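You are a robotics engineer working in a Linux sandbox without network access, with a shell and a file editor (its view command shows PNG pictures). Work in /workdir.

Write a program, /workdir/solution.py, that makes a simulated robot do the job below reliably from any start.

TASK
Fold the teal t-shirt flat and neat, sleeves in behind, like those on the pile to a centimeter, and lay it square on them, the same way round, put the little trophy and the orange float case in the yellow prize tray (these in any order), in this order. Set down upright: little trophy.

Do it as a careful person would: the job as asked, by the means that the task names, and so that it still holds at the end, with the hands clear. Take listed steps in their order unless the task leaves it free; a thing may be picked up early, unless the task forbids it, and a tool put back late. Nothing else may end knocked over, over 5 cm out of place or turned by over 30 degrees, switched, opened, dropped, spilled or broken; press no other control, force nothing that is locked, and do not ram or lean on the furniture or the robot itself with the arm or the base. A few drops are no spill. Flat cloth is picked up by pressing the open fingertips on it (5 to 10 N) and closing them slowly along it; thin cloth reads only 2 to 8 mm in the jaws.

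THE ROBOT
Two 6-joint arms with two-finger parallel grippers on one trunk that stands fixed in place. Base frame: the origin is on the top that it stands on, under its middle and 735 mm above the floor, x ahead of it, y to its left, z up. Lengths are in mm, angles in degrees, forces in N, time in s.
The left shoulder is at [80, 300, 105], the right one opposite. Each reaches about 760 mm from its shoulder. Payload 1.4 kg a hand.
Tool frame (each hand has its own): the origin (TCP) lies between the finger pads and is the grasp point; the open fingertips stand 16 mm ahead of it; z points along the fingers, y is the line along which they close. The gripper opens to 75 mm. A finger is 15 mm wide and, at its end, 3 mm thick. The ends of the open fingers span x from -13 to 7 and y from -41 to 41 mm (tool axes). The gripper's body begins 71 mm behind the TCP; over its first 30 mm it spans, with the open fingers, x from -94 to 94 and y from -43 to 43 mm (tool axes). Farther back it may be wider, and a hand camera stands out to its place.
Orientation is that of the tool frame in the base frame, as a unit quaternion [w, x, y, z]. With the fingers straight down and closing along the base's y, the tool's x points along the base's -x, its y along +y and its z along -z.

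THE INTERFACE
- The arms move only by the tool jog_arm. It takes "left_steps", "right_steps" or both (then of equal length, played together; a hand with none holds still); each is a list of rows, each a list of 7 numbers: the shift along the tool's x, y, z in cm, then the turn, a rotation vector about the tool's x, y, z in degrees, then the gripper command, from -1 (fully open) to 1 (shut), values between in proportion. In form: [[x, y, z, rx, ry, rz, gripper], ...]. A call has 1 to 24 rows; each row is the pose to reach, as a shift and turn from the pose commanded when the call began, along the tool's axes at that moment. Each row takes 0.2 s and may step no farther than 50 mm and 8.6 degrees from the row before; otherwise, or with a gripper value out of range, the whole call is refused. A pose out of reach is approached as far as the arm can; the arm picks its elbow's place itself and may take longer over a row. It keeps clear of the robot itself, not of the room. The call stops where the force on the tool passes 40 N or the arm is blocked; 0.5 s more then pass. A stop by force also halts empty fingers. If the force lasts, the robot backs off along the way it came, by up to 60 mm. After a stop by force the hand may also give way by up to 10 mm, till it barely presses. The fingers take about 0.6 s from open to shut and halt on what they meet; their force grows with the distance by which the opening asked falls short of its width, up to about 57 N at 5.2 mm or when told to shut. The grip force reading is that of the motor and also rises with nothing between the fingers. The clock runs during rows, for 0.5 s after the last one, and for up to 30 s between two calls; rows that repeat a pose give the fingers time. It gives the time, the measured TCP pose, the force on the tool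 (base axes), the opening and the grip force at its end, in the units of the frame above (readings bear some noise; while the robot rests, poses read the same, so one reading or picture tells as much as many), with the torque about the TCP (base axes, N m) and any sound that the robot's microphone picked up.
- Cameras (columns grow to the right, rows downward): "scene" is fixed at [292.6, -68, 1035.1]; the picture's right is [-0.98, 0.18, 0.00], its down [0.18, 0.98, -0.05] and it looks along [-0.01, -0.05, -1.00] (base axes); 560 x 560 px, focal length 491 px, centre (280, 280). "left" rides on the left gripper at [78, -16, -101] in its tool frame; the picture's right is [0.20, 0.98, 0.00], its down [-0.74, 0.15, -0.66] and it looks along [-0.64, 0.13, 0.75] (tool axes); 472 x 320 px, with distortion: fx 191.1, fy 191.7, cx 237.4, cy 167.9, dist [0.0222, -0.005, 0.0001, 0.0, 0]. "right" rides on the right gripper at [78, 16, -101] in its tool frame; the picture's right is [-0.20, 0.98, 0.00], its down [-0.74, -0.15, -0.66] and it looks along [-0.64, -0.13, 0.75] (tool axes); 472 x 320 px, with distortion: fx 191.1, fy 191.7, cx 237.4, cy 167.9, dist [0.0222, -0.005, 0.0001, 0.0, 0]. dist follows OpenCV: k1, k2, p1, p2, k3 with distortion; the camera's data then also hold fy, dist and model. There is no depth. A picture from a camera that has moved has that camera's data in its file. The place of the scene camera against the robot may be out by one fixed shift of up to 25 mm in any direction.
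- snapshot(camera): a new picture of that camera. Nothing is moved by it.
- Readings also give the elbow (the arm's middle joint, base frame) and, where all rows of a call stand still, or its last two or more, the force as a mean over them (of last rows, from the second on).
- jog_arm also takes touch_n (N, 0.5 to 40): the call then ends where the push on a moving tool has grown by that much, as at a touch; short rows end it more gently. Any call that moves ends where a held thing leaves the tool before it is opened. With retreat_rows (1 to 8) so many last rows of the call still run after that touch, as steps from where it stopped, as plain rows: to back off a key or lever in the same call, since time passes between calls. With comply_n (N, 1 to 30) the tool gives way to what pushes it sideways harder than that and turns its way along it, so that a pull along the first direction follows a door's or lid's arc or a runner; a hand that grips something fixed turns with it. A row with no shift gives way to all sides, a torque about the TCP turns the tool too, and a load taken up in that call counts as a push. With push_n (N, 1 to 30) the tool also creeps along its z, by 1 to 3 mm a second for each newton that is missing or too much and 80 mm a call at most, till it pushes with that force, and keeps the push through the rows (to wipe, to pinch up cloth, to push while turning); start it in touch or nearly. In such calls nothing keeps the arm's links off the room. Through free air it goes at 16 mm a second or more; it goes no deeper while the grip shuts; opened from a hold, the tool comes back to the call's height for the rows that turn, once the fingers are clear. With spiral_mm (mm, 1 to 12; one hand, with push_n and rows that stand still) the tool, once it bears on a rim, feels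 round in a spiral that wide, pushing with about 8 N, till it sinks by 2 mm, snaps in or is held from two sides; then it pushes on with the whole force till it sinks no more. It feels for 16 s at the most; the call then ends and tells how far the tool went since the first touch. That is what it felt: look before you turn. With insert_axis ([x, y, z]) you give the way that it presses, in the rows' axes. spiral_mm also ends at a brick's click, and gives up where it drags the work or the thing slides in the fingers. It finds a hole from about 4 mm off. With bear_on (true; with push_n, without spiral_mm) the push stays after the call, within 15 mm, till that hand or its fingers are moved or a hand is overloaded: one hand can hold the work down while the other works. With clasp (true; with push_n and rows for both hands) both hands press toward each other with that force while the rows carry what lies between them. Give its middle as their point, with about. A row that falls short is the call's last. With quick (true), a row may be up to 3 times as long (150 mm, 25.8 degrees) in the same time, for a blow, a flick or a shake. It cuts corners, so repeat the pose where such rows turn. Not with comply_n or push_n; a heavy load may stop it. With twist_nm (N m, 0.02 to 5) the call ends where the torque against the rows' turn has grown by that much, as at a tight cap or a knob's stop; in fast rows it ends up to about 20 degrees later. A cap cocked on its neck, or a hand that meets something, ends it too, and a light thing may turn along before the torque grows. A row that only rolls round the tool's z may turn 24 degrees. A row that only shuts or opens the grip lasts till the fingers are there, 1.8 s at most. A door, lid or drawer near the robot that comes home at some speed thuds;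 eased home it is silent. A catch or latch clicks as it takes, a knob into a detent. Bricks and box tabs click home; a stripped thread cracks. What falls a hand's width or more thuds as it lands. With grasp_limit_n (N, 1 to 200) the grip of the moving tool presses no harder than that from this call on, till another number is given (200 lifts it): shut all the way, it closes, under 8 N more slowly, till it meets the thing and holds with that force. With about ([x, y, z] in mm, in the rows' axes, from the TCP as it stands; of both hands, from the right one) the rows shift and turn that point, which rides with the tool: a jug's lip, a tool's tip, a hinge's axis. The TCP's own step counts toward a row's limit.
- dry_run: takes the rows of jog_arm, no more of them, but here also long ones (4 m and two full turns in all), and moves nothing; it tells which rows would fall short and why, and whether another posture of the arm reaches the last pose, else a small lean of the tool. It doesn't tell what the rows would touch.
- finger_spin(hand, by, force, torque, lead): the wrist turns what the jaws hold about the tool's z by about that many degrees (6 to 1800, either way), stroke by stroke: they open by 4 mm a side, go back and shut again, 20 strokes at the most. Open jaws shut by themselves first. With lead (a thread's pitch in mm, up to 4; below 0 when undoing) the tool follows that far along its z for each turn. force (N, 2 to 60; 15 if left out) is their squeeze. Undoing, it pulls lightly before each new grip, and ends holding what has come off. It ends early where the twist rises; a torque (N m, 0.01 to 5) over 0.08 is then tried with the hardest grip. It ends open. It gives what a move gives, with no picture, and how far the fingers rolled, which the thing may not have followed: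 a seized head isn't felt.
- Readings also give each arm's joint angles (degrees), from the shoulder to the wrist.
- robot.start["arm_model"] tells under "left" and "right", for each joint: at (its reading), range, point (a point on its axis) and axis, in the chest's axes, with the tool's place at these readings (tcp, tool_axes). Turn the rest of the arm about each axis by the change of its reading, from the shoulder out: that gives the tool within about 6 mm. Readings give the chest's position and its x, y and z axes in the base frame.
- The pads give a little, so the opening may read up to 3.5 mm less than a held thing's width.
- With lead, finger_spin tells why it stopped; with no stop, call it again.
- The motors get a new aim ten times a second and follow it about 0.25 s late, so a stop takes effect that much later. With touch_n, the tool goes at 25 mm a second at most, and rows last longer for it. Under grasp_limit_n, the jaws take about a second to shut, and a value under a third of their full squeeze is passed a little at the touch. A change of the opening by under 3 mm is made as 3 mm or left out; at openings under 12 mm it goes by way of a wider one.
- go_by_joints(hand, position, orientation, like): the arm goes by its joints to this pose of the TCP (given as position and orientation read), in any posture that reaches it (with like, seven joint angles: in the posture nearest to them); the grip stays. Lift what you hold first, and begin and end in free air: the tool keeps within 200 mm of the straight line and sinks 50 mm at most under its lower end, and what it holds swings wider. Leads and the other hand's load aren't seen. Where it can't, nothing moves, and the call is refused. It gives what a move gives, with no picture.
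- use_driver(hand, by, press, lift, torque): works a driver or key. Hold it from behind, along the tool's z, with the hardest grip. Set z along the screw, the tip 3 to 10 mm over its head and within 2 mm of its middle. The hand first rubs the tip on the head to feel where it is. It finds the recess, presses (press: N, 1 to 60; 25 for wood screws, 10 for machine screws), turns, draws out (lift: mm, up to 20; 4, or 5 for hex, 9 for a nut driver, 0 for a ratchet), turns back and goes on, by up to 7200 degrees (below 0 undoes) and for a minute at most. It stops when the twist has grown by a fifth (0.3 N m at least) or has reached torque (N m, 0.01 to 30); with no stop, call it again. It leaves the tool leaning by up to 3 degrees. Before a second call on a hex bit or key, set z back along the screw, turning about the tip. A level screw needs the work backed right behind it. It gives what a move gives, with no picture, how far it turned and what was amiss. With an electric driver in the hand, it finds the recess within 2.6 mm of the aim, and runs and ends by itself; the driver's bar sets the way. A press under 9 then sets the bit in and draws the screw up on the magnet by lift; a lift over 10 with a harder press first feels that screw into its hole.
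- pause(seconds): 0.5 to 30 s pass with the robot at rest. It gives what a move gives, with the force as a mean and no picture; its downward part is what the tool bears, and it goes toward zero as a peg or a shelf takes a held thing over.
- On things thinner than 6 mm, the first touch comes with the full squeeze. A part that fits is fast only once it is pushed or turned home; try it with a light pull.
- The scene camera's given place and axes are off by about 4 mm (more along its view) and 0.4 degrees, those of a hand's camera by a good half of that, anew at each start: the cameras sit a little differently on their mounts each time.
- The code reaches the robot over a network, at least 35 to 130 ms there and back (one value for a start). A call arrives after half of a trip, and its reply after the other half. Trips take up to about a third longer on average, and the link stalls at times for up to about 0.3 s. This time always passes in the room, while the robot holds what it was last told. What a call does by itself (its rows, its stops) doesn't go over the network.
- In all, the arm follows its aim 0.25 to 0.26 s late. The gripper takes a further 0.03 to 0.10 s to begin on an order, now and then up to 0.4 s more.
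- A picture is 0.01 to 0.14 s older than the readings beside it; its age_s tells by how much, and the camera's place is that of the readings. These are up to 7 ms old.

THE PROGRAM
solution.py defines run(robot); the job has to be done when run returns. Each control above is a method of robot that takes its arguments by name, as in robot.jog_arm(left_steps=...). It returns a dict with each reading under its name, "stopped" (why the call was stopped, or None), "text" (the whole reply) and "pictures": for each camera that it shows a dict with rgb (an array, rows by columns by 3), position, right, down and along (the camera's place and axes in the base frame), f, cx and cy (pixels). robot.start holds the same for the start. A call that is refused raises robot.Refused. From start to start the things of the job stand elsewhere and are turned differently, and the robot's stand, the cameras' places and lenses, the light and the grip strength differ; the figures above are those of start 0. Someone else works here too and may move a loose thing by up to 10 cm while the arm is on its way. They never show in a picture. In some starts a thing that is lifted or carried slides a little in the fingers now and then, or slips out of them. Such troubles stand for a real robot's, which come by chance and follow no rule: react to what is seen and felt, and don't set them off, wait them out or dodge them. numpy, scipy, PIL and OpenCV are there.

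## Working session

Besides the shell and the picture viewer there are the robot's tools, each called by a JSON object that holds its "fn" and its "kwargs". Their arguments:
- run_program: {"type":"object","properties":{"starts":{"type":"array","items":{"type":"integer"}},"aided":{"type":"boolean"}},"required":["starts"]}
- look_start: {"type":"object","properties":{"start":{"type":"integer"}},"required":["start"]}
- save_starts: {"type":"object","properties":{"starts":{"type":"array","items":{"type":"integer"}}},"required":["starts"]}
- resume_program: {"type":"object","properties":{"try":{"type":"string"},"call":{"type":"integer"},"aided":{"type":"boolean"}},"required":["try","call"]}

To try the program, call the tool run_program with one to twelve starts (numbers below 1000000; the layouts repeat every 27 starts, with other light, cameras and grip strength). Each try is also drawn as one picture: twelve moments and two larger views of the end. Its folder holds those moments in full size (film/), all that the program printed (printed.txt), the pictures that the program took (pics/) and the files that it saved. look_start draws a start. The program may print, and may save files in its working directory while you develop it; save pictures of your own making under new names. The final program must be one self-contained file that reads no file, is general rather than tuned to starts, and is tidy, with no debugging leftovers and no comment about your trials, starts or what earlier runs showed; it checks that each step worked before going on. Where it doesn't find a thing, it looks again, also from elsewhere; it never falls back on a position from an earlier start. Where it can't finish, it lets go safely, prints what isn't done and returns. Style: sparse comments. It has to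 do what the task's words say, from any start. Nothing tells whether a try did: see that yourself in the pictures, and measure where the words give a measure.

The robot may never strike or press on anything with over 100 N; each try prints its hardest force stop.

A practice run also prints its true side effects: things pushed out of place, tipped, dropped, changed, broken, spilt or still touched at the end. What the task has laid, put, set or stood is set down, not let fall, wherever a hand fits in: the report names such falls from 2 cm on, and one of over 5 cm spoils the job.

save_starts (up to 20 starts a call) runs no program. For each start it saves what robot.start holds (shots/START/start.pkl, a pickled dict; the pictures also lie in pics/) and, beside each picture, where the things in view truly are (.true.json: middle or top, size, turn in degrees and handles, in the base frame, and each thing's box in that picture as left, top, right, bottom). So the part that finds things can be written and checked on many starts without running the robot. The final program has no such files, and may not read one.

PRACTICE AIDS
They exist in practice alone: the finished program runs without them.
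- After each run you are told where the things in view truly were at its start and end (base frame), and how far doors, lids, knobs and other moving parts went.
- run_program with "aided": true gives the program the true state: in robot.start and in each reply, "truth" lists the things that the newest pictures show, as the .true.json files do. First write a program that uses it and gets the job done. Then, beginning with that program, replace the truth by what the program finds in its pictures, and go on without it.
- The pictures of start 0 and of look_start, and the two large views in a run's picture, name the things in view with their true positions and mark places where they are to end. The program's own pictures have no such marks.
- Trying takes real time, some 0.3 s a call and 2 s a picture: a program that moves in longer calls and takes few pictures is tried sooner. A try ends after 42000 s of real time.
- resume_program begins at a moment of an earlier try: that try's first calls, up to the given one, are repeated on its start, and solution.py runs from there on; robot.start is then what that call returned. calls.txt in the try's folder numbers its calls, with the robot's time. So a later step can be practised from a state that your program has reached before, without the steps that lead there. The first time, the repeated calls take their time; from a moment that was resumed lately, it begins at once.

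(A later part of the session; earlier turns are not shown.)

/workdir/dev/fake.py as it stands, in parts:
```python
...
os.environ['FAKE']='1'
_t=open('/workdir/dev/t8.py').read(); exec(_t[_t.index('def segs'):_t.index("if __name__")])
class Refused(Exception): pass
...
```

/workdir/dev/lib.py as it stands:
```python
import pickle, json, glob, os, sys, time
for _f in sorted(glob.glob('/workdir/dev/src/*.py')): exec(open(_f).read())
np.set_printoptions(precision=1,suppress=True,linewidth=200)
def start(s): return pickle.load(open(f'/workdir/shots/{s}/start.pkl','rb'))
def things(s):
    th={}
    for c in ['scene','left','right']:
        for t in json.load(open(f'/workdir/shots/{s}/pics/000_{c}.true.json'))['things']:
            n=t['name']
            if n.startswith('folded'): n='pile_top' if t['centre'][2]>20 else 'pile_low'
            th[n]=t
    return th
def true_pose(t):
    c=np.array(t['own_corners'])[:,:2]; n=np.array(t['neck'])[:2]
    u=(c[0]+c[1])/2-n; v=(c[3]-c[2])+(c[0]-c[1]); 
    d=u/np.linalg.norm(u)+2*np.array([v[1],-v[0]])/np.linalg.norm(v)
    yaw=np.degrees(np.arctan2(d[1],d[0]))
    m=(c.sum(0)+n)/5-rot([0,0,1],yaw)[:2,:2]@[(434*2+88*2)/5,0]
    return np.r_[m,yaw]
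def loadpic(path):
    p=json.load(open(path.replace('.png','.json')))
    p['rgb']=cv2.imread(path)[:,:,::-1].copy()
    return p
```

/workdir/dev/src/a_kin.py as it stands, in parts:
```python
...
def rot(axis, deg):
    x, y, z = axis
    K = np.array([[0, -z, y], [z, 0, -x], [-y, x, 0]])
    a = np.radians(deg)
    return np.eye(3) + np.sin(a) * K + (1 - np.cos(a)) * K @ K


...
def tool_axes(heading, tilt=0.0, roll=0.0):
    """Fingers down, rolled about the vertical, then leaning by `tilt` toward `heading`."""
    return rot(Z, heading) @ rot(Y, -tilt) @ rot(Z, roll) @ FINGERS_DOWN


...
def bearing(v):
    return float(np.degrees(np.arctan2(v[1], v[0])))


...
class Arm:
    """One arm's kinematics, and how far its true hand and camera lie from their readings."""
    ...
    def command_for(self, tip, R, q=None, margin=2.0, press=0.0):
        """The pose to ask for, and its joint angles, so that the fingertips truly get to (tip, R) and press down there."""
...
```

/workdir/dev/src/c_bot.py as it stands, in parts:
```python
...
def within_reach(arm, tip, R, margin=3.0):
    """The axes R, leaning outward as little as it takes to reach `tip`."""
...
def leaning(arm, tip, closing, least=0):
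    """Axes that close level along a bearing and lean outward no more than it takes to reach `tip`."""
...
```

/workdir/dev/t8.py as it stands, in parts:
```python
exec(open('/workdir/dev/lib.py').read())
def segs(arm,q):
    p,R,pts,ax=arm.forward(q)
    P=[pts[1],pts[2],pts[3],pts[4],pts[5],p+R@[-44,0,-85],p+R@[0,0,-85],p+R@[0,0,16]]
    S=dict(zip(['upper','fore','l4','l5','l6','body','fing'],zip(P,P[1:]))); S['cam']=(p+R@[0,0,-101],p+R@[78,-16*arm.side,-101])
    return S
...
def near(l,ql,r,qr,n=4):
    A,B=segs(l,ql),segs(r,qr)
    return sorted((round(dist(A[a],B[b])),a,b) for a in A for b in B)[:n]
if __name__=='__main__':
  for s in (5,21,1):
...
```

View /workdir/dev/o.png

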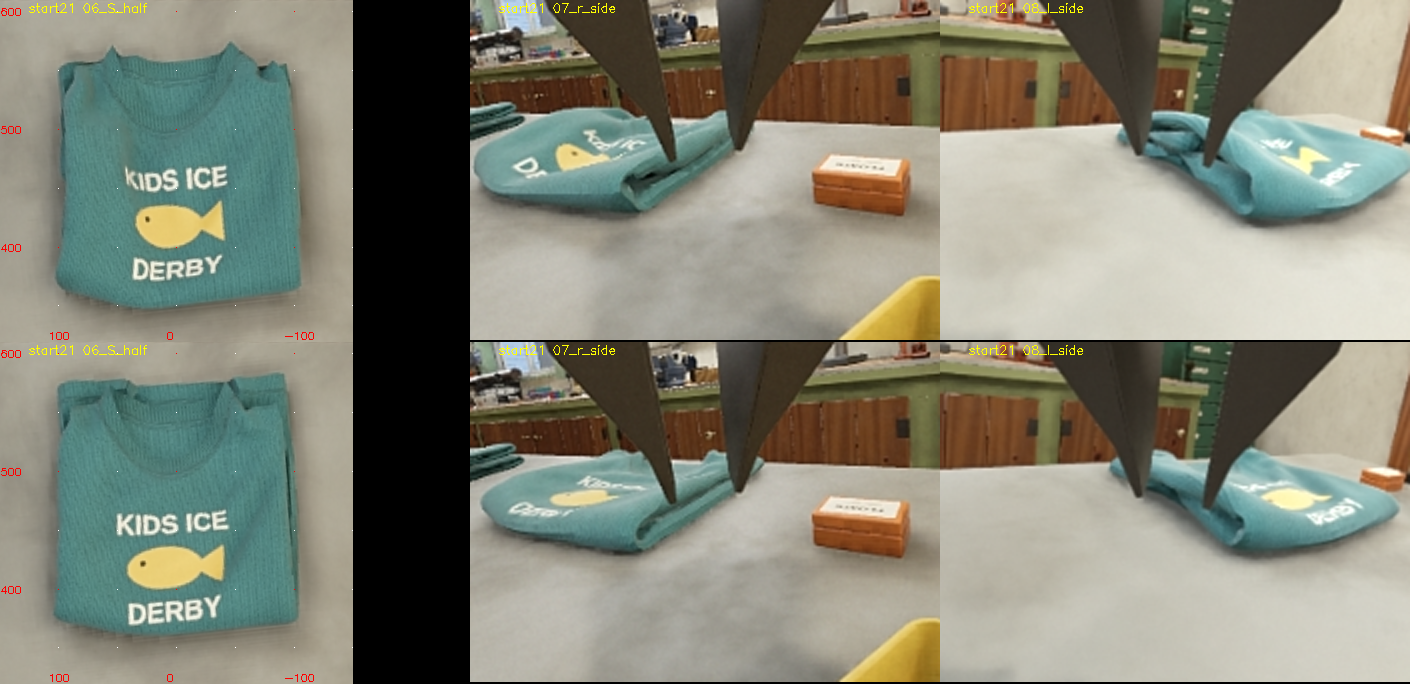

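```bash
cd /workdir
cat > dev/t10.py <<'E'
exec(open('/workdir/dev/lib.py').read())
_t=open('/workdir/dev/t8.py').read(); exec(_t[_t.index('def segs'):_t.index("if __name__")])
l,r=Arm(start(5),'left'),Arm(start(5),'right')
tl=lambda R:round(np.degrees(np.arccos(-R[2,2])))
for nx in (90,110):
 for c in (-55,-30,0):
  for phi in (125,140):
    out=[]
    S0=np.array([nx+97,c+245,20.]); H0=np.array([nx+424,c+155,20.])
    Rs=leaning(r,S0,phi,20); Rh=leaning(l,H0,69)
    for t in (0,.15,.3,.6,1):
        k=0.7*np.cos(np.pi*t)+0.3*(1-2*t)
        S=np.array([S0[0],c+97+148*k,10+115*np.sin(np.pi*t)]); H=np.array([H0[0],c+95+60*k,10+45*np.sin(np.pi*t)])
        h0=bearing(Rs[:2,1])-90; h1=bearing(S[:2]-r.base)
        A=tool_axes(h0,tl(Rs)*(1-t)+12*t,(180-2*phi)*t); B=rot(Z,42*t)@Rh; 
        try:
            B=within_reach(l,H,tool_axes(bearing(H[:2]-l.base),tl(Rh),bearing(B[:2,1])-90-bearing(H[:2]-l.base))); A=within_reach(r,S,A)
            a=r.command_for(S,A); b=l.command_for(H,B); n=near(l,b[2],r,a[2],1)[0]
            out.append(f'{n[0]}{n[1][:2]}/{n[2][:2]} t{tl(A)},{tl(B)} J6 {a[2][5]:.0f},{b[2][5]:.0f}')
        except Trouble: out.append('x')
    print(nx,c,phi,' | '.join(out))
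E
python3 dev/t10.py
```

```text
90 -55 125 31up/l4 t20,16 J6 40,3 | 59up/l4 t19,16 J6 49,9 | 96fo/l4 t18,19 J6 58,17 | 194fo/l4 t15,23 J6 70,33 | 254ca/fi t28,22 J6 81,52
90 -55 140 34up/l4 t20,16 J6 25,3 | 59up/l4 t19,16 J6 38,9 | 97fo/l4 t18,19 J6 51,17 | 199fo/l4 t15,23 J6 71,33 | x
90 -30 125 32up/l4 t26,14 J6 41,0 | 64up/l5 t24,14 J6 50,7 | 99up/l4 t22,17 J6 59,14 | 189fo/l4 t18,21 J6 72,31 | 256ca/fi t34,20 J6 86,50
90 -30 140 30up/l4 t24,14 J6 26,0 | 59up/l4 t22,14 J6 39,7 | 95fo/l4 t20,17 J6 52,14 | 193fo/l4 t17,21 J6 73,31 | x
90 0 125 43up/l5 t36,12 J6 41,-3 | 61up/bo t32,12 J6 51,4 | 96up/bo t29,15 J6 60,11 | 185fo/l4 t22,18 J6 75,28 | x
90 0 140 31up/l4 t30,12 J6 26,-3 | 59up/bo t27,12 J6 40,4 | 94up/bo t25,15 J6 53,11 | 186fo/l4 t19,18 J6 76,28 | x
110 -55 125 30up/l4 t20,20 J6 38,2 | 50up/l4 t19,20 J6 47,8 | 90fo/l4 t18,23 J6 55,16 | 189fo/l4 t15,27 J6 67,32 | 228ca/bo t12,26 J6 79,51
110 -55 140 34up/l4 t20,20 J6 23,2 | 51up/l4 t19,20 J6 36,8 | 92fo/l4 t18,23 J6 48,16 | 195fo/l4 t15,27 J6 68,32 | 248ca/fi t38,26 J6 88,51Traceback (most recent call last):
  File "/workdir/dev/t10.py", line 18, in <module>
    a=r.command_for(S,A); b=l.command_for(H,B); n=near(l,b[2],r,a[2],1)[0]
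                                                                ~^^^
TypeError: 'NoneType' object is not subscriptable
```

```bash
cd /workdir; ls; ls dev dev/src; wc -l dev/src/*.py dev/base.py dev/e7.py dev/e10.py dev/e12.py dev/dbg.py
```

```text
dev
pics
runs
shots
solution.py
start0
dev:
base.py
build.py
cal0.py
dbg.py
e1.py
e10.py
e11.py
e12.py
e2.py
e3.py
e4.py
e5.py
e6.py
e7.py
e8.py
e9.py
fake.py
kin.py
lib.py
m0.png
m1.png
m2.png
mont.py
mot.py
o.png
o2.png
pnp.pkl
sh.py
src
t1.py
t10.py
t2.py
t3.py
t4.py
t5.py
t6.py
t7.py
t8.py
t9.py
tmpl.py
view.py
vis.py
vw.py

dev/src:
a_kin.py
b_view.py
c_bot.py
  159 dev/src/a_kin.py
  241 dev/src/b_view.py
  195 dev/src/c_bot.py
  125 dev/base.py
  188 dev/e7.py
   37 dev/e10.py
   44 dev/e12.py
   92 dev/dbg.py
 1081 total
```

```bash
cd /workdir; cat dev/src/a_kin.py dev/src/b_view.py
```

```text
import copy
from collections import namedtuple

import cv2
import numpy as np
from scipy.ndimage import map_coordinates
from scipy.optimize import least_squares
from scipy.spatial.transform import Rotation

X, Y, Z = np.eye(3)
FINGERS_DOWN = np.diag([-1.0, 1.0, -1.0])
TIP = np.array([0.0, 0.0, 16.0])


class Trouble(Exception):
    """A step that could not be done."""


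def rot(axis, deg):
    x, y, z = axis
    K = np.array([[0, -z, y], [z, 0, -x], [-y, x, 0]])
    a = np.radians(deg)
    return np.eye(3) + np.sin(a) * K + (1 - np.cos(a)) * K @ K


def turn(vector):
    angle = np.linalg.norm(vector)
    return rot(vector / angle, angle) if angle > 1e-9 else np.eye(3)


def turn_vector(R):
    return np.degrees(Rotation.from_matrix(R).as_rotvec())


def tool_axes(heading, tilt=0.0, roll=0.0):
    """Fingers down, rolled about the vertical, then leaning by `tilt` toward `heading`."""
    return rot(Z, heading) @ rot(Y, -tilt) @ rot(Z, roll) @ FINGERS_DOWN


def from_quat(q):
    return Rotation.from_quat([q[1], q[2], q[3], q[0]]).as_matrix()


def to_quat(R):
    x, y, z, w = Rotation.from_matrix(R).as_quat()
    return [float(w), float(x), float(y), float(z)]


def bearing(v):
    return float(np.degrees(np.arctan2(v[1], v[0])))


def wrapped(deg, period=360.0):
    return (deg + period / 2) % period - period / 2


def with_z(xy, z):
    xy = np.asarray(xy, float)[..., :2]
    return np.concatenate([xy, np.full(xy.shape[:-1] + (1,), z)], -1)


def placed(pose, uv):
    """Points of a flat thing's own frame in the base frame; pose is (x, y, yaw)."""
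    return np.asarray(uv, float) @ rot(Z, pose[2])[:2, :2].T + pose[:2]


def local(pose, xy):
    return (np.asarray(xy, float)[..., :2] - pose[:2]) @ rot(Z, pose[2])[:2, :2]


class Arm:
    """One arm's kinematics, and how far its true hand and camera lie from their readings."""

    JOINTS = [0, 1, 3, 4, 5, 6]
    STIFFNESS = np.array([80, 80, 80, 20, 15, 15])
    MASSES = [1.47, 0.98, 0.47, 0.4, 0.7]
    # Spread of the errors: joint offsets, sag per N m, the arm's stand, the camera's mount.
    SPREAD = np.r_[1, 1, 1.2, 3, 3, 3, 0.01, 0.08, 0.1, 0.25, 0.25, 0.3, [2.5] * 3, [0.35] * 3, [2.0] * 3, [0.25] * 3]
    USUAL = np.r_[[0] * 7, 0.03, 0.03, 0.4, 0.5, [0] * 13]

    def __init__(self, start, name):
        model, chest = start['arm_model'][name], np.array(start['chest position'])
        self.name = name
        self.side = 1 if name == 'left' else -1
        self.at = np.array(model['at'])[self.JOINTS]
        self.range = np.array(model['range'])[self.JOINTS]
        self.points = np.array(model['point'])[self.JOINTS] + chest
        axes = np.array(model['axis'])[self.JOINTS]
        self.axes = axes / np.linalg.norm(axes, axis=1)[:, None]
        self.tcp = np.array(model['tcp']) + chest
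        self.R = Rotation.from_matrix(np.array(model['tool_axes']).T).as_matrix()
        self.base = self.points[0, :2]
        self.errors = self.USUAL.copy()

    def forward(self, q):
        R, t = np.eye(3), np.zeros(3)
        points, axes = [], []
        for p, a, d in zip(self.points, self.axes, q - self.at):
            points.append(R @ p + t)
            axes.append(R @ a)
            Q = rot(a, d)
            t = R @ (p - Q @ p) + t
            R = R @ Q
        return R @ self.tcp + t, R @ self.R, np.array(points), np.array(axes)

    def inverse(self, p, R, q=None, margin=0.0):
        """Joint angles for a TCP pose, and whether they reach it."""
        if q is None:
            heading = bearing(p[:2] - self.base)
            roll = wrapped(bearing(R[:2, 1]) - 90 - heading)
            q = np.array([heading * self.axes[0, 2], 45, 75, 50, 90, np.clip(roll, -110, 110)])
        for _ in range(50):
            pc, Rc, points, axes = self.forward(q)
            miss = np.r_[p - pc, 3.5 * turn_vector(R @ Rc.T)]
            if np.linalg.norm(miss) < 0.1:
                return q, True
            J = np.vstack([np.radians(np.cross(axes, pc - points).T), 3.5 * axes.T])
            step = J.T @ np.linalg.solve(J @ J.T + 0.02 * np.eye(6), miss)
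            step *= min(1, 20 / np.abs(step).max())
            moved = np.clip(q + step, self.range[:, 0] + margin, self.range[:, 1] - margin)
            if np.abs(moved - q).max() < 0.003:
                break
            q = moved
        return q, False

    def error_basis(self, q, point):
        """How each error shifts (mm) and turns (degrees) a point that rides on the tool."""
        tcp, R, points, axes = self.forward(q)
        centres = np.array([(points[1] + points[2]) / 2, (points[2] + points[3]) / 2, points[4], points[5],
                            tcp - R @ [35, 0, 95]])
        weights = np.outer(self.MASSES, [0, 0, -9.81e-3])
        torque = np.array([np.cross(centres[k:] - points[j], weights[k:]).sum(0) @ axes[j]
                           for j, k in enumerate([0, 0, 1, 2, 3, 4])])
        J = np.vstack([np.radians(np.cross(axes, point - points).T), axes.T])
        stand = np.eye(6)
        stand[:3, 3:] = np.radians(np.cross(np.eye(3), point - points[0]).T)
        return np.hstack([J, J * torque, stand, np.kron(np.eye(2), R)])

    def tool_error(self, q, tcp):
        return self.error_basis(q, tcp)[:, :18] @ self.errors[:18]

    def command_for(self, tip, R, q=None, margin=2.0, press=0.0):
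        """The pose to ask for, and its joint angles, so that the fingertips truly get to (tip, R) and press down there."""
        true = tip - R @ TIP
        q, _ = self.inverse(true, R, q)
        e = self.tool_error(q, true)
        p, Rc = true - e[:3], turn(-e[3:]) @ R
        q, reached = self.inverse(p, Rc, q, margin)
        if reached and press:
            _, _, points, axes = self.forward(q)
            q = q - np.degrees(press * np.cross(axes, tip - points)[:, 2] / 1000 / self.STIFFNESS)
            q = np.clip(q, self.range[:, 0] + 0.5, self.range[:, 1] - 0.5)
            p, Rc, _, _ = self.forward(q)
        return (p, Rc, q) if reached else None

    def reaches(self, tip, R, margin=4.0, bend=52.0):
        """A nearly straight elbow follows badly, so it has to keep some bend."""
        asked = self.command_for(np.asarray(tip, float), R, margin=margin)
        return asked is not None and asked[2][2] >= bend


# Half of the open shirt's outline: (along from the neck, across from the middle).
HALF = np.array([(0, 0), (-1.5, 21), (-6.5, 40), (-16.5, 53.7), (-5.3, 65), (25, 140.6), (54, 198.5),
                 (87.3, 252.3), (97.5, 260.2), (187.3, 204.3), (169.5, 166.8), (436, 166.5)])
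OUTLINE = np.vstack([HALF, HALF[:0:-1] * [1, -1]])
PLATE_HOLES = np.array([(40, 210), (80, 210), (40, 250), (80, 250)], float)
CLOTH_Z = 2.0


class View:
    """A picture with its camera."""

    def __init__(self, pic):
        self.rgb = pic['rgb']
        self.pos = np.array(pic['position'], float)
        self.R = Rotation.from_matrix(np.array([pic['right'], pic['down'], pic['along']]).T).as_matrix()
        self.f = np.array([pic['f'], pic.get('fy', pic['f'])])
        self.c = np.array([pic['cx'], pic['cy']]) - 0.5
        self.k = pic['dist'][:2] if 'dist' in pic else (0.0, 0.0)
        f = self.rgb.astype(np.float32)
        self.light = f.max(-1)
        self.teal = (np.minimum(f[..., 1], 1.1 * f[..., 2]) - f[..., 0]) / (self.light + 12)
        self.free = np.ones(self.light.shape, np.float32)

    def moved(self, d):
        view = copy.copy(self)
        view.pos = self.pos + d[:3]
        view.R = turn(d[3:]) @ self.R
        return view

    def project(self, points):
        Q = (np.asarray(points, float) - self.pos) @ self.R
        xy = Q[..., :2] / np.maximum(Q[..., 2:], 1e-3)
        r2 = np.minimum((xy ** 2).sum(-1, keepdims=True), 4)
        return self.c + self.f * xy * (1 + self.k[0] * r2 + self.k[1] * r2 ** 2)

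    def rays(self, uv):
        xy = xd = (np.asarray(uv, float) - self.c) / self.f
        for _ in range(4):
            r2 = (xy ** 2).sum(-1, keepdims=True)
            xy = xd / (1 + self.k[0] * r2 + self.k[1] * r2 ** 2)
        return np.concatenate([xy, np.ones_like(xy[..., :1])], -1) @ self.R.T

    def ground(self, uv, z):
        d = self.rays(uv)
        return self.pos + d * ((z - self.pos[2]) / np.minimum(d[..., 2], -1e-3))[..., None]

    def sees(self, uv):
        h, w = self.light.shape
        inside = (uv[..., 0] > 2) & (uv[..., 0] < w - 3) & (uv[..., 1] > 2) & (uv[..., 1] < h - 3)
        return inside & (self.sample(self.free, uv) > 0.5)

    def sample(self, img, uv):
        return map_coordinates(img, [uv[..., 1], uv[..., 0]], order=1, mode='nearest')

    def top_view(self, img, xs, ys, z, pose=np.zeros(3)):
        grid = np.stack(np.meshgrid(xs, ys, indexing='ij'), -1)
        uv = self.project(with_z(placed(pose, grid), z)).astype(np.float32)
        return cv2.remap(img, uv[..., 0], uv[..., 1], cv2.INTER_LINEAR), self.sees(uv)


def edge_points(poly, step, skip=3.0):
    """Points along a polygon, and their outward normals."""
    following = np.roll(poly, -1, 0)
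    way = np.sign(np.sum(poly[:, 0] * following[:, 1] - poly[:, 1] * following[:, 0]))
    points, normals = [], []
    for a, b in zip(poly, following):
        length = np.linalg.norm(b - a)
        if length > 2 * skip + 1:
            d = (b - a) / length
            for s in np.linspace(skip, length - skip, max(2, int(length / step))):
                points.append(a + s * d)
                normals.append(way * np.array([d[1], -d[0]]))
    return np.array(points), np.array(normals)


def outline_at(pose, poly, step):
    points, normals = edge_points(poly, step)
    return placed(pose, points), placed(np.r_[0, 0, pose[2]], normals)


def find_edges(view, points, normals, z, reach):
    """Pixels where cloth gives way to bare table, searched along the normals."""
    s = np.linspace(-reach, reach, int(4 * reach) + 1)
    uv = view.project(with_z(points[:, None] + s[:, None] * normals[:, None], z))
    teal, light = view.sample(view.teal, uv), view.sample(view.light, uv)
    ok = view.sees(uv).all(1)
    found = np.zeros((len(points), 2))
    for i in np.flatnonzero(ok):
        t = teal[i]
        lo, hi = np.percentile(t, [10, 90])
        level = (hi + lo) / 2
        steps = np.flatnonzero((t[:-1] >= level) & (t[1:] < level))
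        ok[i] = hi > 0.22 and hi - lo > 0.2 and len(steps) > 0
        if ok[i]:
            k = steps[np.argmin(np.abs(s[steps]))]
            ok[i] = np.median(light[i, k + 1:]) > 0.62 * np.median(light[i, :k + 1])
            found[i] = uv[i, k] + (uv[i, k + 1] - uv[i, k]) * (t[k] - level) / (t[k] - t[k + 1])
    return found, ok


def find_holes(view):
    """The bolt holes of the arms' base plates: their true places and their pixels."""
    ring = cv2.circle(np.zeros((15, 15), np.uint8), (7, 7), 7, 1, 1)
    grey = view.rgb.mean(-1).astype(np.float32)
    true, seen = [], []
    for side in (1, -1):
        holes = PLATE_HOLES * [1, side]
        xs, ys = np.arange(-10, 131.0), side * 230 + np.arange(-70, 71.0)
        top, valid = view.top_view(grey, xs, ys, 0)
        top = np.log(top + 10)
        spot = cv2.GaussianBlur(top, (0, 0), 1.5) - cv2.dilate(cv2.GaussianBlur(top, (0, 0), 1.0), ring)
        spot[cv2.erode(valid.astype(np.uint8), np.ones((15, 15))) == 0] = 0
        near = np.clip(cv2.dilate(spot, np.ones((3, 3))), 0, 0.2)
        score = near[:-40, :-40] + near[40:, :-40] + near[:-40, 40:] + near[40:, 40:]
        i, j = np.unravel_index(np.argmax(score), score.shape)
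        for hole in holes if score[i, j] > 0.4 else []:
            a, b = i + int(hole[0] - 40), j + int(hole[1] - holes[:, 1].min())
            if min(a, b) >= 5 and max(a, b) <= 135 and near[a, b] > 0.08:
                patch = top[a - 5:a + 6, b - 5:b + 6]
                w = np.maximum(patch - (np.median(patch) + patch.max()) / 2, 0)
                xy = np.array([w.sum(1) @ xs[a - 5:a + 6], w.sum(0) @ ys[b - 5:b + 6]]) / w.sum()
                true.append(hole)
                seen.append(view.project(with_z(xy, 0)))
    return np.reshape(true, (-1, 2)), np.reshape(seen, (-1, 2))


def match_outline(views, poly, z, yaws, xs, ys):
    """The pose, to a few millimetres, at which a teal outline fits the pictures best."""
    res = xs[1] - xs[0]
    vote = np.zeros((len(xs), len(ys)), np.float32)
    for view in views:
        teal, seen = view.top_view(view.teal, xs, ys, z)
        light, _ = view.top_view(view.light, xs, ys, z)
        vote += np.where(teal > 0.25, 1.0, np.where(light > 70, -1.0, 0.0)) * seen
    half = int(np.linalg.norm(poly, axis=1).max() / res) + 5
    vote = np.pad(vote, half)
    best = -np.inf, None
    for yaw in yaws:
        corners = placed(np.array([0, 0, yaw]), poly) / res + half
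        mask = cv2.fillPoly(np.zeros((2 * half + 1,) * 2, np.uint8), [np.round(corners[:, ::-1]).astype(np.int32)], 1)
        rim = cv2.dilate(mask, np.ones((7, 7))) - mask
        score = cv2.matchTemplate(vote, mask.astype(np.float32) - rim, cv2.TM_CCORR) / mask.sum()
        i, j = np.unravel_index(np.argmax(score), score.shape)
        if score[i, j] > best[0]:
            best = score[i, j], np.array([xs[i], ys[j], yaw])
    return best


def calibrate_scene(view):
    """The scene camera's error and the open shirt's pose, from the plates' holes and the shirt's outline."""
    holes, hole_px = find_holes(view)
    score, pose = match_outline([view], OUTLINE, CLOTH_Z, range(-40, 41, 2), np.arange(0, 800, 4.0), np.arange(-520, 480, 4.0))
    if score < 0.5:
        raise Trouble('the open t-shirt was not found')
    x = np.r_[np.zeros(6), pose]
    for reach in (14, 7, 6):
        found, ok = find_edges(view.moved(x[:6]), *outline_at(x[6:], OUTLINE, 8), CLOTH_Z, reach)

        def misfit(x):
            moved = view.moved(x[:6])
            points, normals = outline_at(x[6:], OUTLINE, 8)
            edge = ((moved.ground(found[ok], CLOTH_Z)[:, :2] - points[ok]) * normals[ok]).sum(1)
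            return np.r_[edge / 1.5, (moved.ground(hole_px, 0)[:, :2] - holes).ravel() / 0.5, x[:3] / 14, x[3:6] / 0.35]

        x = least_squares(misfit, x, loss='soft_l1').x
    return x[:6], x[6:]


def edge_misfit(view, found, points, normals, z):
    """Pixels between found edge points and the edge as it should appear."""
    a = view.project(with_z(points, z))
    along = view.project(with_z(points + normals[:, ::-1] * [1, -1], z)) - a
    along /= np.linalg.norm(along, axis=1)[:, None] + 1e-9
    return (found - a)[:, 0] * along[:, 1] - (found - a)[:, 1] * along[:, 0]


def calibrate_arm(arm, shots, shirt):
    """Fits the arm's errors to its camera's pictures (view, joint angles) of the open shirt."""
    points, normals = outline_at(shirt, OUTLINE, 7)
    # Each picture may also be off by itself, as the joints stick and slip.
    own = np.r_[[0.8] * 3, [0.15] * 3]
    spread = np.r_[arm.SPREAD, np.tile(own, len(shots))]
    bases = [np.hstack([arm.error_basis(q, view.pos), np.kron(np.eye(len(shots))[i], np.eye(6))])
             for i, (view, q) in enumerate(shots)]
    usual = np.r_[arm.USUAL, np.zeros(6 * len(shots))]
    x = usual.copy()
    for reach in (32, 32, 24, 16, 10, 6, 5):
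        edges = [find_edges(view.moved(A @ x), points, normals, CLOTH_Z, reach) for (view, _), A in zip(shots, bases)]
        for _ in range(4):
            H, g, fitting = np.diag(spread ** -2.0), (usual - x) / spread ** 2, 0
            for (view, _), A, (found, ok) in zip(shots, bases, edges):
                miss = np.array([edge_misfit(view.moved(A @ x + d), found[ok], points[ok], normals[ok], CLOTH_Z)
                                 for d in np.vstack([np.zeros(6), 0.01 * np.eye(6)])])
                J = (miss[1:] - miss[0]).T / 0.01 @ A
                weight = 1.5 / (1 + (miss[0] * 6 / reach) ** 2)
                H += J.T @ (weight[:, None] * J)
                g -= J.T @ (weight * miss[0])
                fitting += np.sum(np.abs(miss[0]) < 1)
            x += np.linalg.solve(H, g)
    arm.errors = x[:len(arm.SPREAD)]
    return fitting


def edge_offsets(view, points, normals, z, reach):
    """How far the cloth's edge lies outside each point; NaN where it isn't seen."""
    found, ok = find_edges(view, points, normals, z, reach)
    return np.where(ok, ((view.ground(found, z)[:, :2] - points) * normals).sum(1), np.nan)


def fit_pose(views, pose, points, normals, z, reaches=(20, 12, 6, 5)):
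    """The pose at which edge points of a thing's own frame fit the pictures, and the share of them that do."""
    pose = np.array(pose, float)
    J = np.c_[normals, np.radians(points[:, 0] * normals[:, 1] - points[:, 1] * normals[:, 0])]
    for reach in reaches:
        at, out = placed(pose, points), placed(np.r_[0, 0, pose[2]], normals)
        off = np.array([edge_offsets(view, at, out, z, reach) for view in views])
        seen = np.isfinite(off)
        rows = np.nonzero(seen)[1]
        d = least_squares(lambda d: np.r_[J[rows] @ d - off[seen], 0.02 * d], np.zeros(3), loss='soft_l1').x
        pose = np.r_[placed(pose, d[:2]), pose[2] + d[2]]
    return pose, np.mean((np.abs(np.nan_to_num(off, nan=99) - J @ d) < 2.5).any(0))


def side_line(views, pose, us, v, z, reach=24):
    """The v of a lengthwise edge at each u, near the given v."""
    points = placed(pose, np.c_[us, np.full(len(us), v)])
    normals = np.tile(placed(np.r_[0, 0, pose[2]], [0, np.sign(v)]), (len(us), 1))
    return v + np.sign(v) * merged([edge_offsets(view, points, normals, z, reach) for view in views])


def end_line(views, pose, u, vs, way, z, reach=24):
    """The u of a crosswise edge at each v, near the given u; `way` is the side of the bare table."""
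    points = placed(pose, np.c_[np.full(len(vs), u), vs])
    normals = np.tile(placed(np.r_[0, 0, pose[2]], [way, 0]), (len(vs), 1))
    return u + way * merged([edge_offsets(view, points, normals, z, reach) for view in views])


def merged(rows):
    return np.ma.median(np.ma.masked_invalid(rows), axis=0).filled(np.nan)
```

```bash
cd /workdir; cat dev/src/c_bot.py dev/base.py
```

```text
class Aim(namedtuple('Aim', 'tip R gap press')):
    """Where the fingertips are to be, the tool's axes, the opening and the downward push."""

    def but(self, **changes):
        return self._replace(**changes)

    def shifted(self, by, **changes):
        return self._replace(tip=self.tip + by, **changes)

    def toward(self, other, share):
        tip, gap, press = (a + (b - a) * share for a, b in zip((self.tip, self.gap, self.press), (other.tip, other.gap, other.press)))
        return Aim(tip, turn(turn_vector(other.R @ self.R.T) * share) @ self.R, gap, press)

    def rows_to(self, other, step, angle):
        return max(1, int(np.ceil(max(np.linalg.norm(other.tip - self.tip) / step, np.linalg.norm(turn_vector(other.R @ self.R.T)) / angle))))


def tilted(arm, tip, R, deg):
    outward = with_z(tip[:2] - arm.base, 0)
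    return rot(np.cross(outward / np.linalg.norm(outward), Z), deg) @ R


def within_reach(arm, tip, R, margin=3.0):
    """The axes R, leaning outward as little as it takes to reach `tip`."""
    if arm.reaches(tip, R, margin):
        return R
    for high in range(6, 67, 6):
        if arm.reaches(tip, tilted(arm, tip, R, high), margin):
            low = high - 6
            for _ in range(4):
                middle = (low + high) / 2
                low, high = (low, middle) if arm.reaches(tip, tilted(arm, tip, R, middle), margin) else (middle, high)
            return tilted(arm, tip, R, high)
    raise Trouble(f'the {arm.name} hand cannot reach {np.round(tip)}')


def upright(arm, tip, closing=None, roll=0.0, tilt=0.0):
    """The most upright axes that reach `tip`; `closing` is the bearing along which the fingers close."""
    heading = bearing(tip[:2] - arm.base)
    if closing is not None:
        roll = wrapped(closing - 90 - heading, 180)
    return within_reach(arm, tip, tool_axes(heading, tilt, roll), 4.0)


def leaning(arm, tip, closing, least=0):
    """Axes that close level along a bearing and lean outward no more than it takes to reach `tip`."""
    heading = bearing(tip[:2] - arm.base)
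    heading += wrapped(closing - 90 - heading, 180)
    for tilt in range(least, 46, 2):
        if arm.reaches(tip, tool_axes(heading, tilt)):
            return tool_axes(heading, tilt)
    return upright(arm, tip)


class Bot:
    """The robot, moved by where its fingertips truly are to go."""

    def __init__(self, robot):
        self.robot = robot
        self.read = robot.start
        self.left, self.right = Arm(robot.start, 'left'), Arm(robot.start, 'right')
        self.arms = self.left, self.right
        self.scene_error = np.zeros(6)
        for arm in self.arms:
            self.adopt(arm, 75.0)

    def joints(self, arm):
        return np.array(self.read[arm.name + '_joint angles'])[Arm.JOINTS]

    def opening(self, arm):
        return self.read[arm.name + '_finger_gap']

    def reading(self, arm):
        return np.array(self.read[arm.name + '_position']), from_quat(self.read[arm.name + '_orientation'])

    def where(self, arm):
        p, R = self.reading(arm)
        e = arm.tool_error(self.joints(arm), p)
        R = turn(e[3:]) @ R
        return p + e[:3] + R @ TIP, R

    def adopt(self, arm, gap):
        arm.asked = (*self.reading(arm), self.joints(arm))
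        arm.aim, arm.trim = Aim(*self.where(arm), gap, 0.0), np.zeros(3)

    def travel(self, arm, tip, R):
        """A move through free air; it also sets the commanded pose anew."""
        tip = np.asarray(tip, float)
        R = within_reach(arm, tip, R)
        asked = arm.command_for(tip, R)
        like = np.zeros(7)
        like[Arm.JOINTS] = asked[2]
        try:
            self.read = self.robot.go_by_joints(hand=arm.name, position=asked[0].tolist(), orientation=to_quat(asked[1]), like=like.tolist())
        except self.robot.Refused:
            arm.trim = np.zeros(3)
            return self.move({arm: [Aim(tip, R, arm.aim.gap, 0.0)]})
        arm.asked, arm.aim, arm.trim = asked, Aim(tip, R, arm.aim.gap, 0.0), np.zeros(3)
        self.check([arm])

    def plan(self, arm, asked, last, aim, count, pace):
        """Rows from one aim to the next; None where they would be too long."""
        rows = []
        for k in range(1, count + 1):
            row = last.toward(aim, k / count)
            tip, before = row.tip + arm.trim, asked
            asked = arm.command_for(tip, within_reach(arm, tip, row.R), asked[2], 1.0, row.press)
            if asked is None:
                raise Trouble(f'the {arm.name} hand cannot reach {np.round(tip)}')
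            if np.linalg.norm(asked[0] - before[0]) > 49 * pace or np.linalg.norm(turn_vector(asked[1] @ before[1].T)) > 8.3 * pace:
                return None
            rows.append((asked, row))
        return rows

    def move(self, ways, step=40.0, **options):
        """Takes one arm or both through their lists of aims, in step."""
        plans = {arm: [(arm.asked, arm.aim)] for arm in ways}
        pace = 3 if options.get('quick') else 1
        for aims in zip(*ways.values()):
            least = max(plans[arm][-1][1].rows_to(aim, step * pace, 7.5 * pace) for arm, aim in zip(ways, aims))
            for count in range(least, least + 12):
                legs = [self.plan(arm, *plans[arm][-1], aim, count, pace) for arm, aim in zip(ways, aims)]
                if all(legs):
                    break
            else:
                raise Trouble('no smooth way was found for a move')
            for arm, leg in zip(ways, legs):
                plans[arm] += leg
        count = min(len(plan) for plan in plans.values())
        for part in np.array_split(np.arange(1, count), -(-(count - 1) // 24)):
            for arm, plan in plans.items():
                p0, R0, _ = arm.asked
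                options[arm.name + '_steps'] = [
                    [*(R0.T @ (p - p0) / 10).tolist(), *turn_vector(R0.T @ R).tolist(), float(np.clip(1 - row.gap / 37.5, -1, 1))]
                    for (p, R, _), row in (plan[k] for k in part)]
            self.read = self.robot.jog_arm(**options)
            for arm, plan in plans.items():
                arm.asked, arm.aim = plan[part[-1]]
            self.check(plans)

    def check(self, arms):
        if self.read['stopped'] or 'out of reach' in self.read['text']:
            for arm in arms:
                self.adopt(arm, arm.aim.gap)
            raise Trouble('a move was cut short: ' + (self.read['stopped'] or 'out of reach'))

    def trim(self, arms):
        """Takes up the sideways lag of the joints for the coming moves, and tells how large it was."""
        worst = 0.0
        for arm in arms:
            miss = with_z(self.where(arm)[0] - arm.aim.tip, 0)
            arm.trim = arm.trim - 0.8 * miss
            worst = max(worst, np.linalg.norm(miss))
        return worst

    def park(self, arm):
        self.travel(arm, [185, 485 * arm.side, 205], tool_axes(55 * arm.side, 30))

    def snapshot(self, camera):
        return View(self.robot.snapshot(camera=camera)['pictures'][camera])

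    def scene(self):
        return self.snapshot('scene').moved(self.scene_error)

    def raw_look(self, arm):
        view = self.snapshot(arm.name)
        view.free[235:] = 0
        return view

    def look(self, arm):
        view = self.raw_look(arm)
        return view.moved(arm.error_basis(self.joints(arm), view.pos) @ arm.errors)


def calibrate(bot):
    """Learns the errors of the cameras and arms from the open shirt, and gives its pose."""
    for arm in bot.arms:
        bot.park(arm)
    bot.scene_error, shirt = calibrate_scene(bot.scene())
    for arm in bot.arms:
        shots = []
        for u, v, z, tilt, roll in [(170, 190, 95, 0, 0), (150, 150, 75, 0, -50), (130, 60, 70, 0, 0), (110, 0, 60, 0, 60),
                                    (130, -40, 60, 10, -50), (200, 80, 120, 15, 0), (270, 20, 50, 20, -30),
                                    (260, 110, 50, 0, 40), (330, 130, 70, 30, 0), (230, 170, 95, 5, -20)]:
            tip = with_z(placed(shirt, [u, v * arm.side]), z)
            R = upright(arm, tip, roll=roll * arm.side, tilt=tilt)
            if R[2, 2] < -0.75:
                bot.travel(arm, tip, R)
                shots.append((bot.raw_look(arm), bot.joints(arm)))
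        bot.park(arm)
        if calibrate_arm(arm, shots, shirt) < 120:
            raise Trouble(f'the {arm.name} camera saw too little of the t-shirt')
    return shirt


def hover(bot, spots, gap, z=0.0):
    """spots: arm -> (xy, R)."""
    for arm, (xy, R) in spots.items():
        bot.travel(arm, with_z(xy, 65 + z), R)
    for height in (34, 22, 17):
        bot.move({arm: [Aim(with_z(xy, height + z), R, gap, 0)] for arm, (xy, R) in spots.items()})
        if bot.trim(spots) < 2 and height < 30:
            break


def touch_down(bot, arms, z=0.0):
    bot.move({arm: [arm.aim.but(tip=with_z(arm.aim.tip, z + 6)), arm.aim.but(tip=with_z(arm.aim.tip, z), press=2.5)] for arm in arms})
    for arm in arms:
        arm.aim = arm.aim.but(tip=with_z(arm.aim.tip, bot.where(arm)[0][2]))
    log('floors', np.array([arm.aim.tip[2] for arm in arms]))


def rise(bot, arms, dz=55):
    bot.move({arm: [arm.aim.shifted(2 * Z, press=0), arm.aim.shifted(18 * Z, press=0), arm.aim.shifted(dz * Z, press=0)] for arm in arms})


def slide(bot, shirt, goal, uvs, z=0.0, gap=30):
    spots = {}
    for arm, uv in uvs.items():
        a, b = with_z(placed(shirt, uv), 0), with_z(placed(goal, uv), 0)
        far = max((a, b), key=lambda p: np.linalg.norm(p[:2] - arm.base))
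        R = upright(arm, far + 20 * Z, roll=-0.6 * bearing(far[:2] - arm.base) if uv[0] < 150 else 0)
        spots[arm] = (a, R)
    hover(bot, spots, gap, z)
    touch_down(bot, spots, z)
    ways = {}
    for arm, uv in uvs.items():
        d = placed(goal, uv) - spots[arm][0][:2]
        ways[arm] = [arm.aim.but(press=3.5), arm.aim.shifted(with_z(d + 7 * d / (np.linalg.norm(d) + 3), 0), press=3.5)]
    bot.move(ways, step=20)
    rise(bot, uvs)
    for arm in uvs:
        bot.park(arm)


def pinch(bot, spots, gap, shifts, press=6.0, z=0.0, tag=''):
    hover(bot, spots, gap, z)
    touch_down(bot, spots, z)
    k = int(gap / 7)
    bot.move({arm: [arm.aim.shifted(with_z(shifts[arm], 0) * i / k, gap=gap * (1 - i / k), press=press) for i in [*range(k + 1), k]] for arm in spots})
    for arm in spots:
        peek(bot, arm, tag + 'shut')
    log('gaps', [bot.opening(a) for a in spots])
    if min(bot.opening(a) for a in spots) < 0.8:
        bot.move({arm: [arm.aim.but(gap=gap, press=0)] for arm in spots})
        rise(bot, spots)
        return None
    return {arm: bot.where(arm)[0] for arm in spots}


EDGE, NORMAL = edge_points(OUTLINE, 6)


def track(view, guess, side):
    k = (EDGE[:, 1] * side > 20) | ((EDGE[:, 0] < 100) & (EDGE[:, 1] * side > -60))
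    pose, ok = fit_pose([view], guess, EDGE[k], NORMAL[k], CLOTH_Z)
    log('track', pose, round(ok, 2))
    return pose if not FAKE else np.array(guess, float)



def edge_grab(bot, spots, gap=46, bite=34, press=6, tag=''):
    """spots: arm -> (edge point, outward unit, R)"""
    hs, shifts = {}, {}
    for arm, (xy, out, R) in spots.items():
        hs[arm] = (np.asarray(xy) - out * (bite - gap / 2), R)
        shifts[arm] = -out * gap / 2
    for arm, (xy, R) in hs.items():
        bot.travel(arm, with_z(xy, 85), R)
    for h in (52, 42):
        bot.move({arm: [Aim(with_z(xy, h), R, gap, 0)] for arm, (xy, R) in hs.items()})
        bot.trim(hs)
    bot.move({arm: [arm.aim.but(tip=with_z(arm.aim.tip, 14)), arm.aim.but(tip=with_z(arm.aim.tip, 5), press=3)] for arm in hs}, step=15)
    for arm in hs:
        arm.aim = arm.aim.but(tip=with_z(arm.aim.tip, bot.where(arm)[0][2]))
        peek(bot, arm, tag + 'down')
    k = int(gap / 7)
    bot.move({arm: [arm.aim.shifted(with_z(shifts[arm], 0) * i / k, gap=gap * (1 - i / k), press=press) for i in [*range(k + 1), k]] for arm in hs})
    for arm in hs:
        peek(bot, arm, tag + 'shut')
    log('gaps', [bot.opening(a) for a in hs])


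def scoop_axes(out, lean, along=0.0):
    """Closing along `out`, fingers leaning inward by `lean` and toward +90 degrees from inward by `along`."""
    return rot(Z, bearing(-out)) @ rot(Y, -lean) @ rot(X, along) @ rot(Z, 90) @ FINGERS_DOWN



def shove(bot, arm, pose, goal, gap=70, press=4.0, z=6):
    """Presses on the middle of the packet and slides and turns it."""
    a, b = with_z(pose[:2], z), with_z(goal[:2], z)
    h0, h1 = bearing(a[:2] - arm.base), bearing(b[:2] - arm.base)
    roll = goal[2] - pose[2] - (h1 - h0)
    R = rot(Z, h0 - roll / 2) @ FINGERS_DOWN
    bot.travel(arm, a + 80 * Z, R)
    bot.move({arm: [Aim(a + 42 * Z, R, gap, 0)]})
    bot.trim([arm])
    bot.move({arm: [Aim(a + 10 * Z, R, gap, 0), Aim(a, R, gap, 3)]}, step=15)
    z = bot.where(arm)[0][2]
    log('shove floor', z, 'roll', roll)
    n = int(max(abs(goal[2] - pose[2]) / 7.5, np.linalg.norm(b - a) / 22)) + 1
    bot.move({arm: [Aim(with_z(a + (b - a) * t, z), rot(Z, (goal[2] - pose[2]) * t) @ R, gap, press) for t in np.linspace(0, 1, n + 1)]})
    peek(bot, arm, 'shoved')
    rise(bot, [arm], 70)


COLLAR = (np.abs(EDGE[:, 1]) < 75) & (EDGE[:, 0] < 50)


def strip_frame(view, guess):
    pts, nrm = edge_points(np.array([(20, 98), (436, 100), (436, -100), (20, -98)]), 8)
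    k = pts[:, 0] > 25
    pose, ok = fit_pose([view], guess, np.vstack([pts[k], EDGE[COLLAR]]), np.vstack([nrm[k], NORMAL[COLLAR]]), 3, (20, 14, 10))
    log('strip', pose, ok)
    return pose if not FAKE else np.array(guess, float)
```

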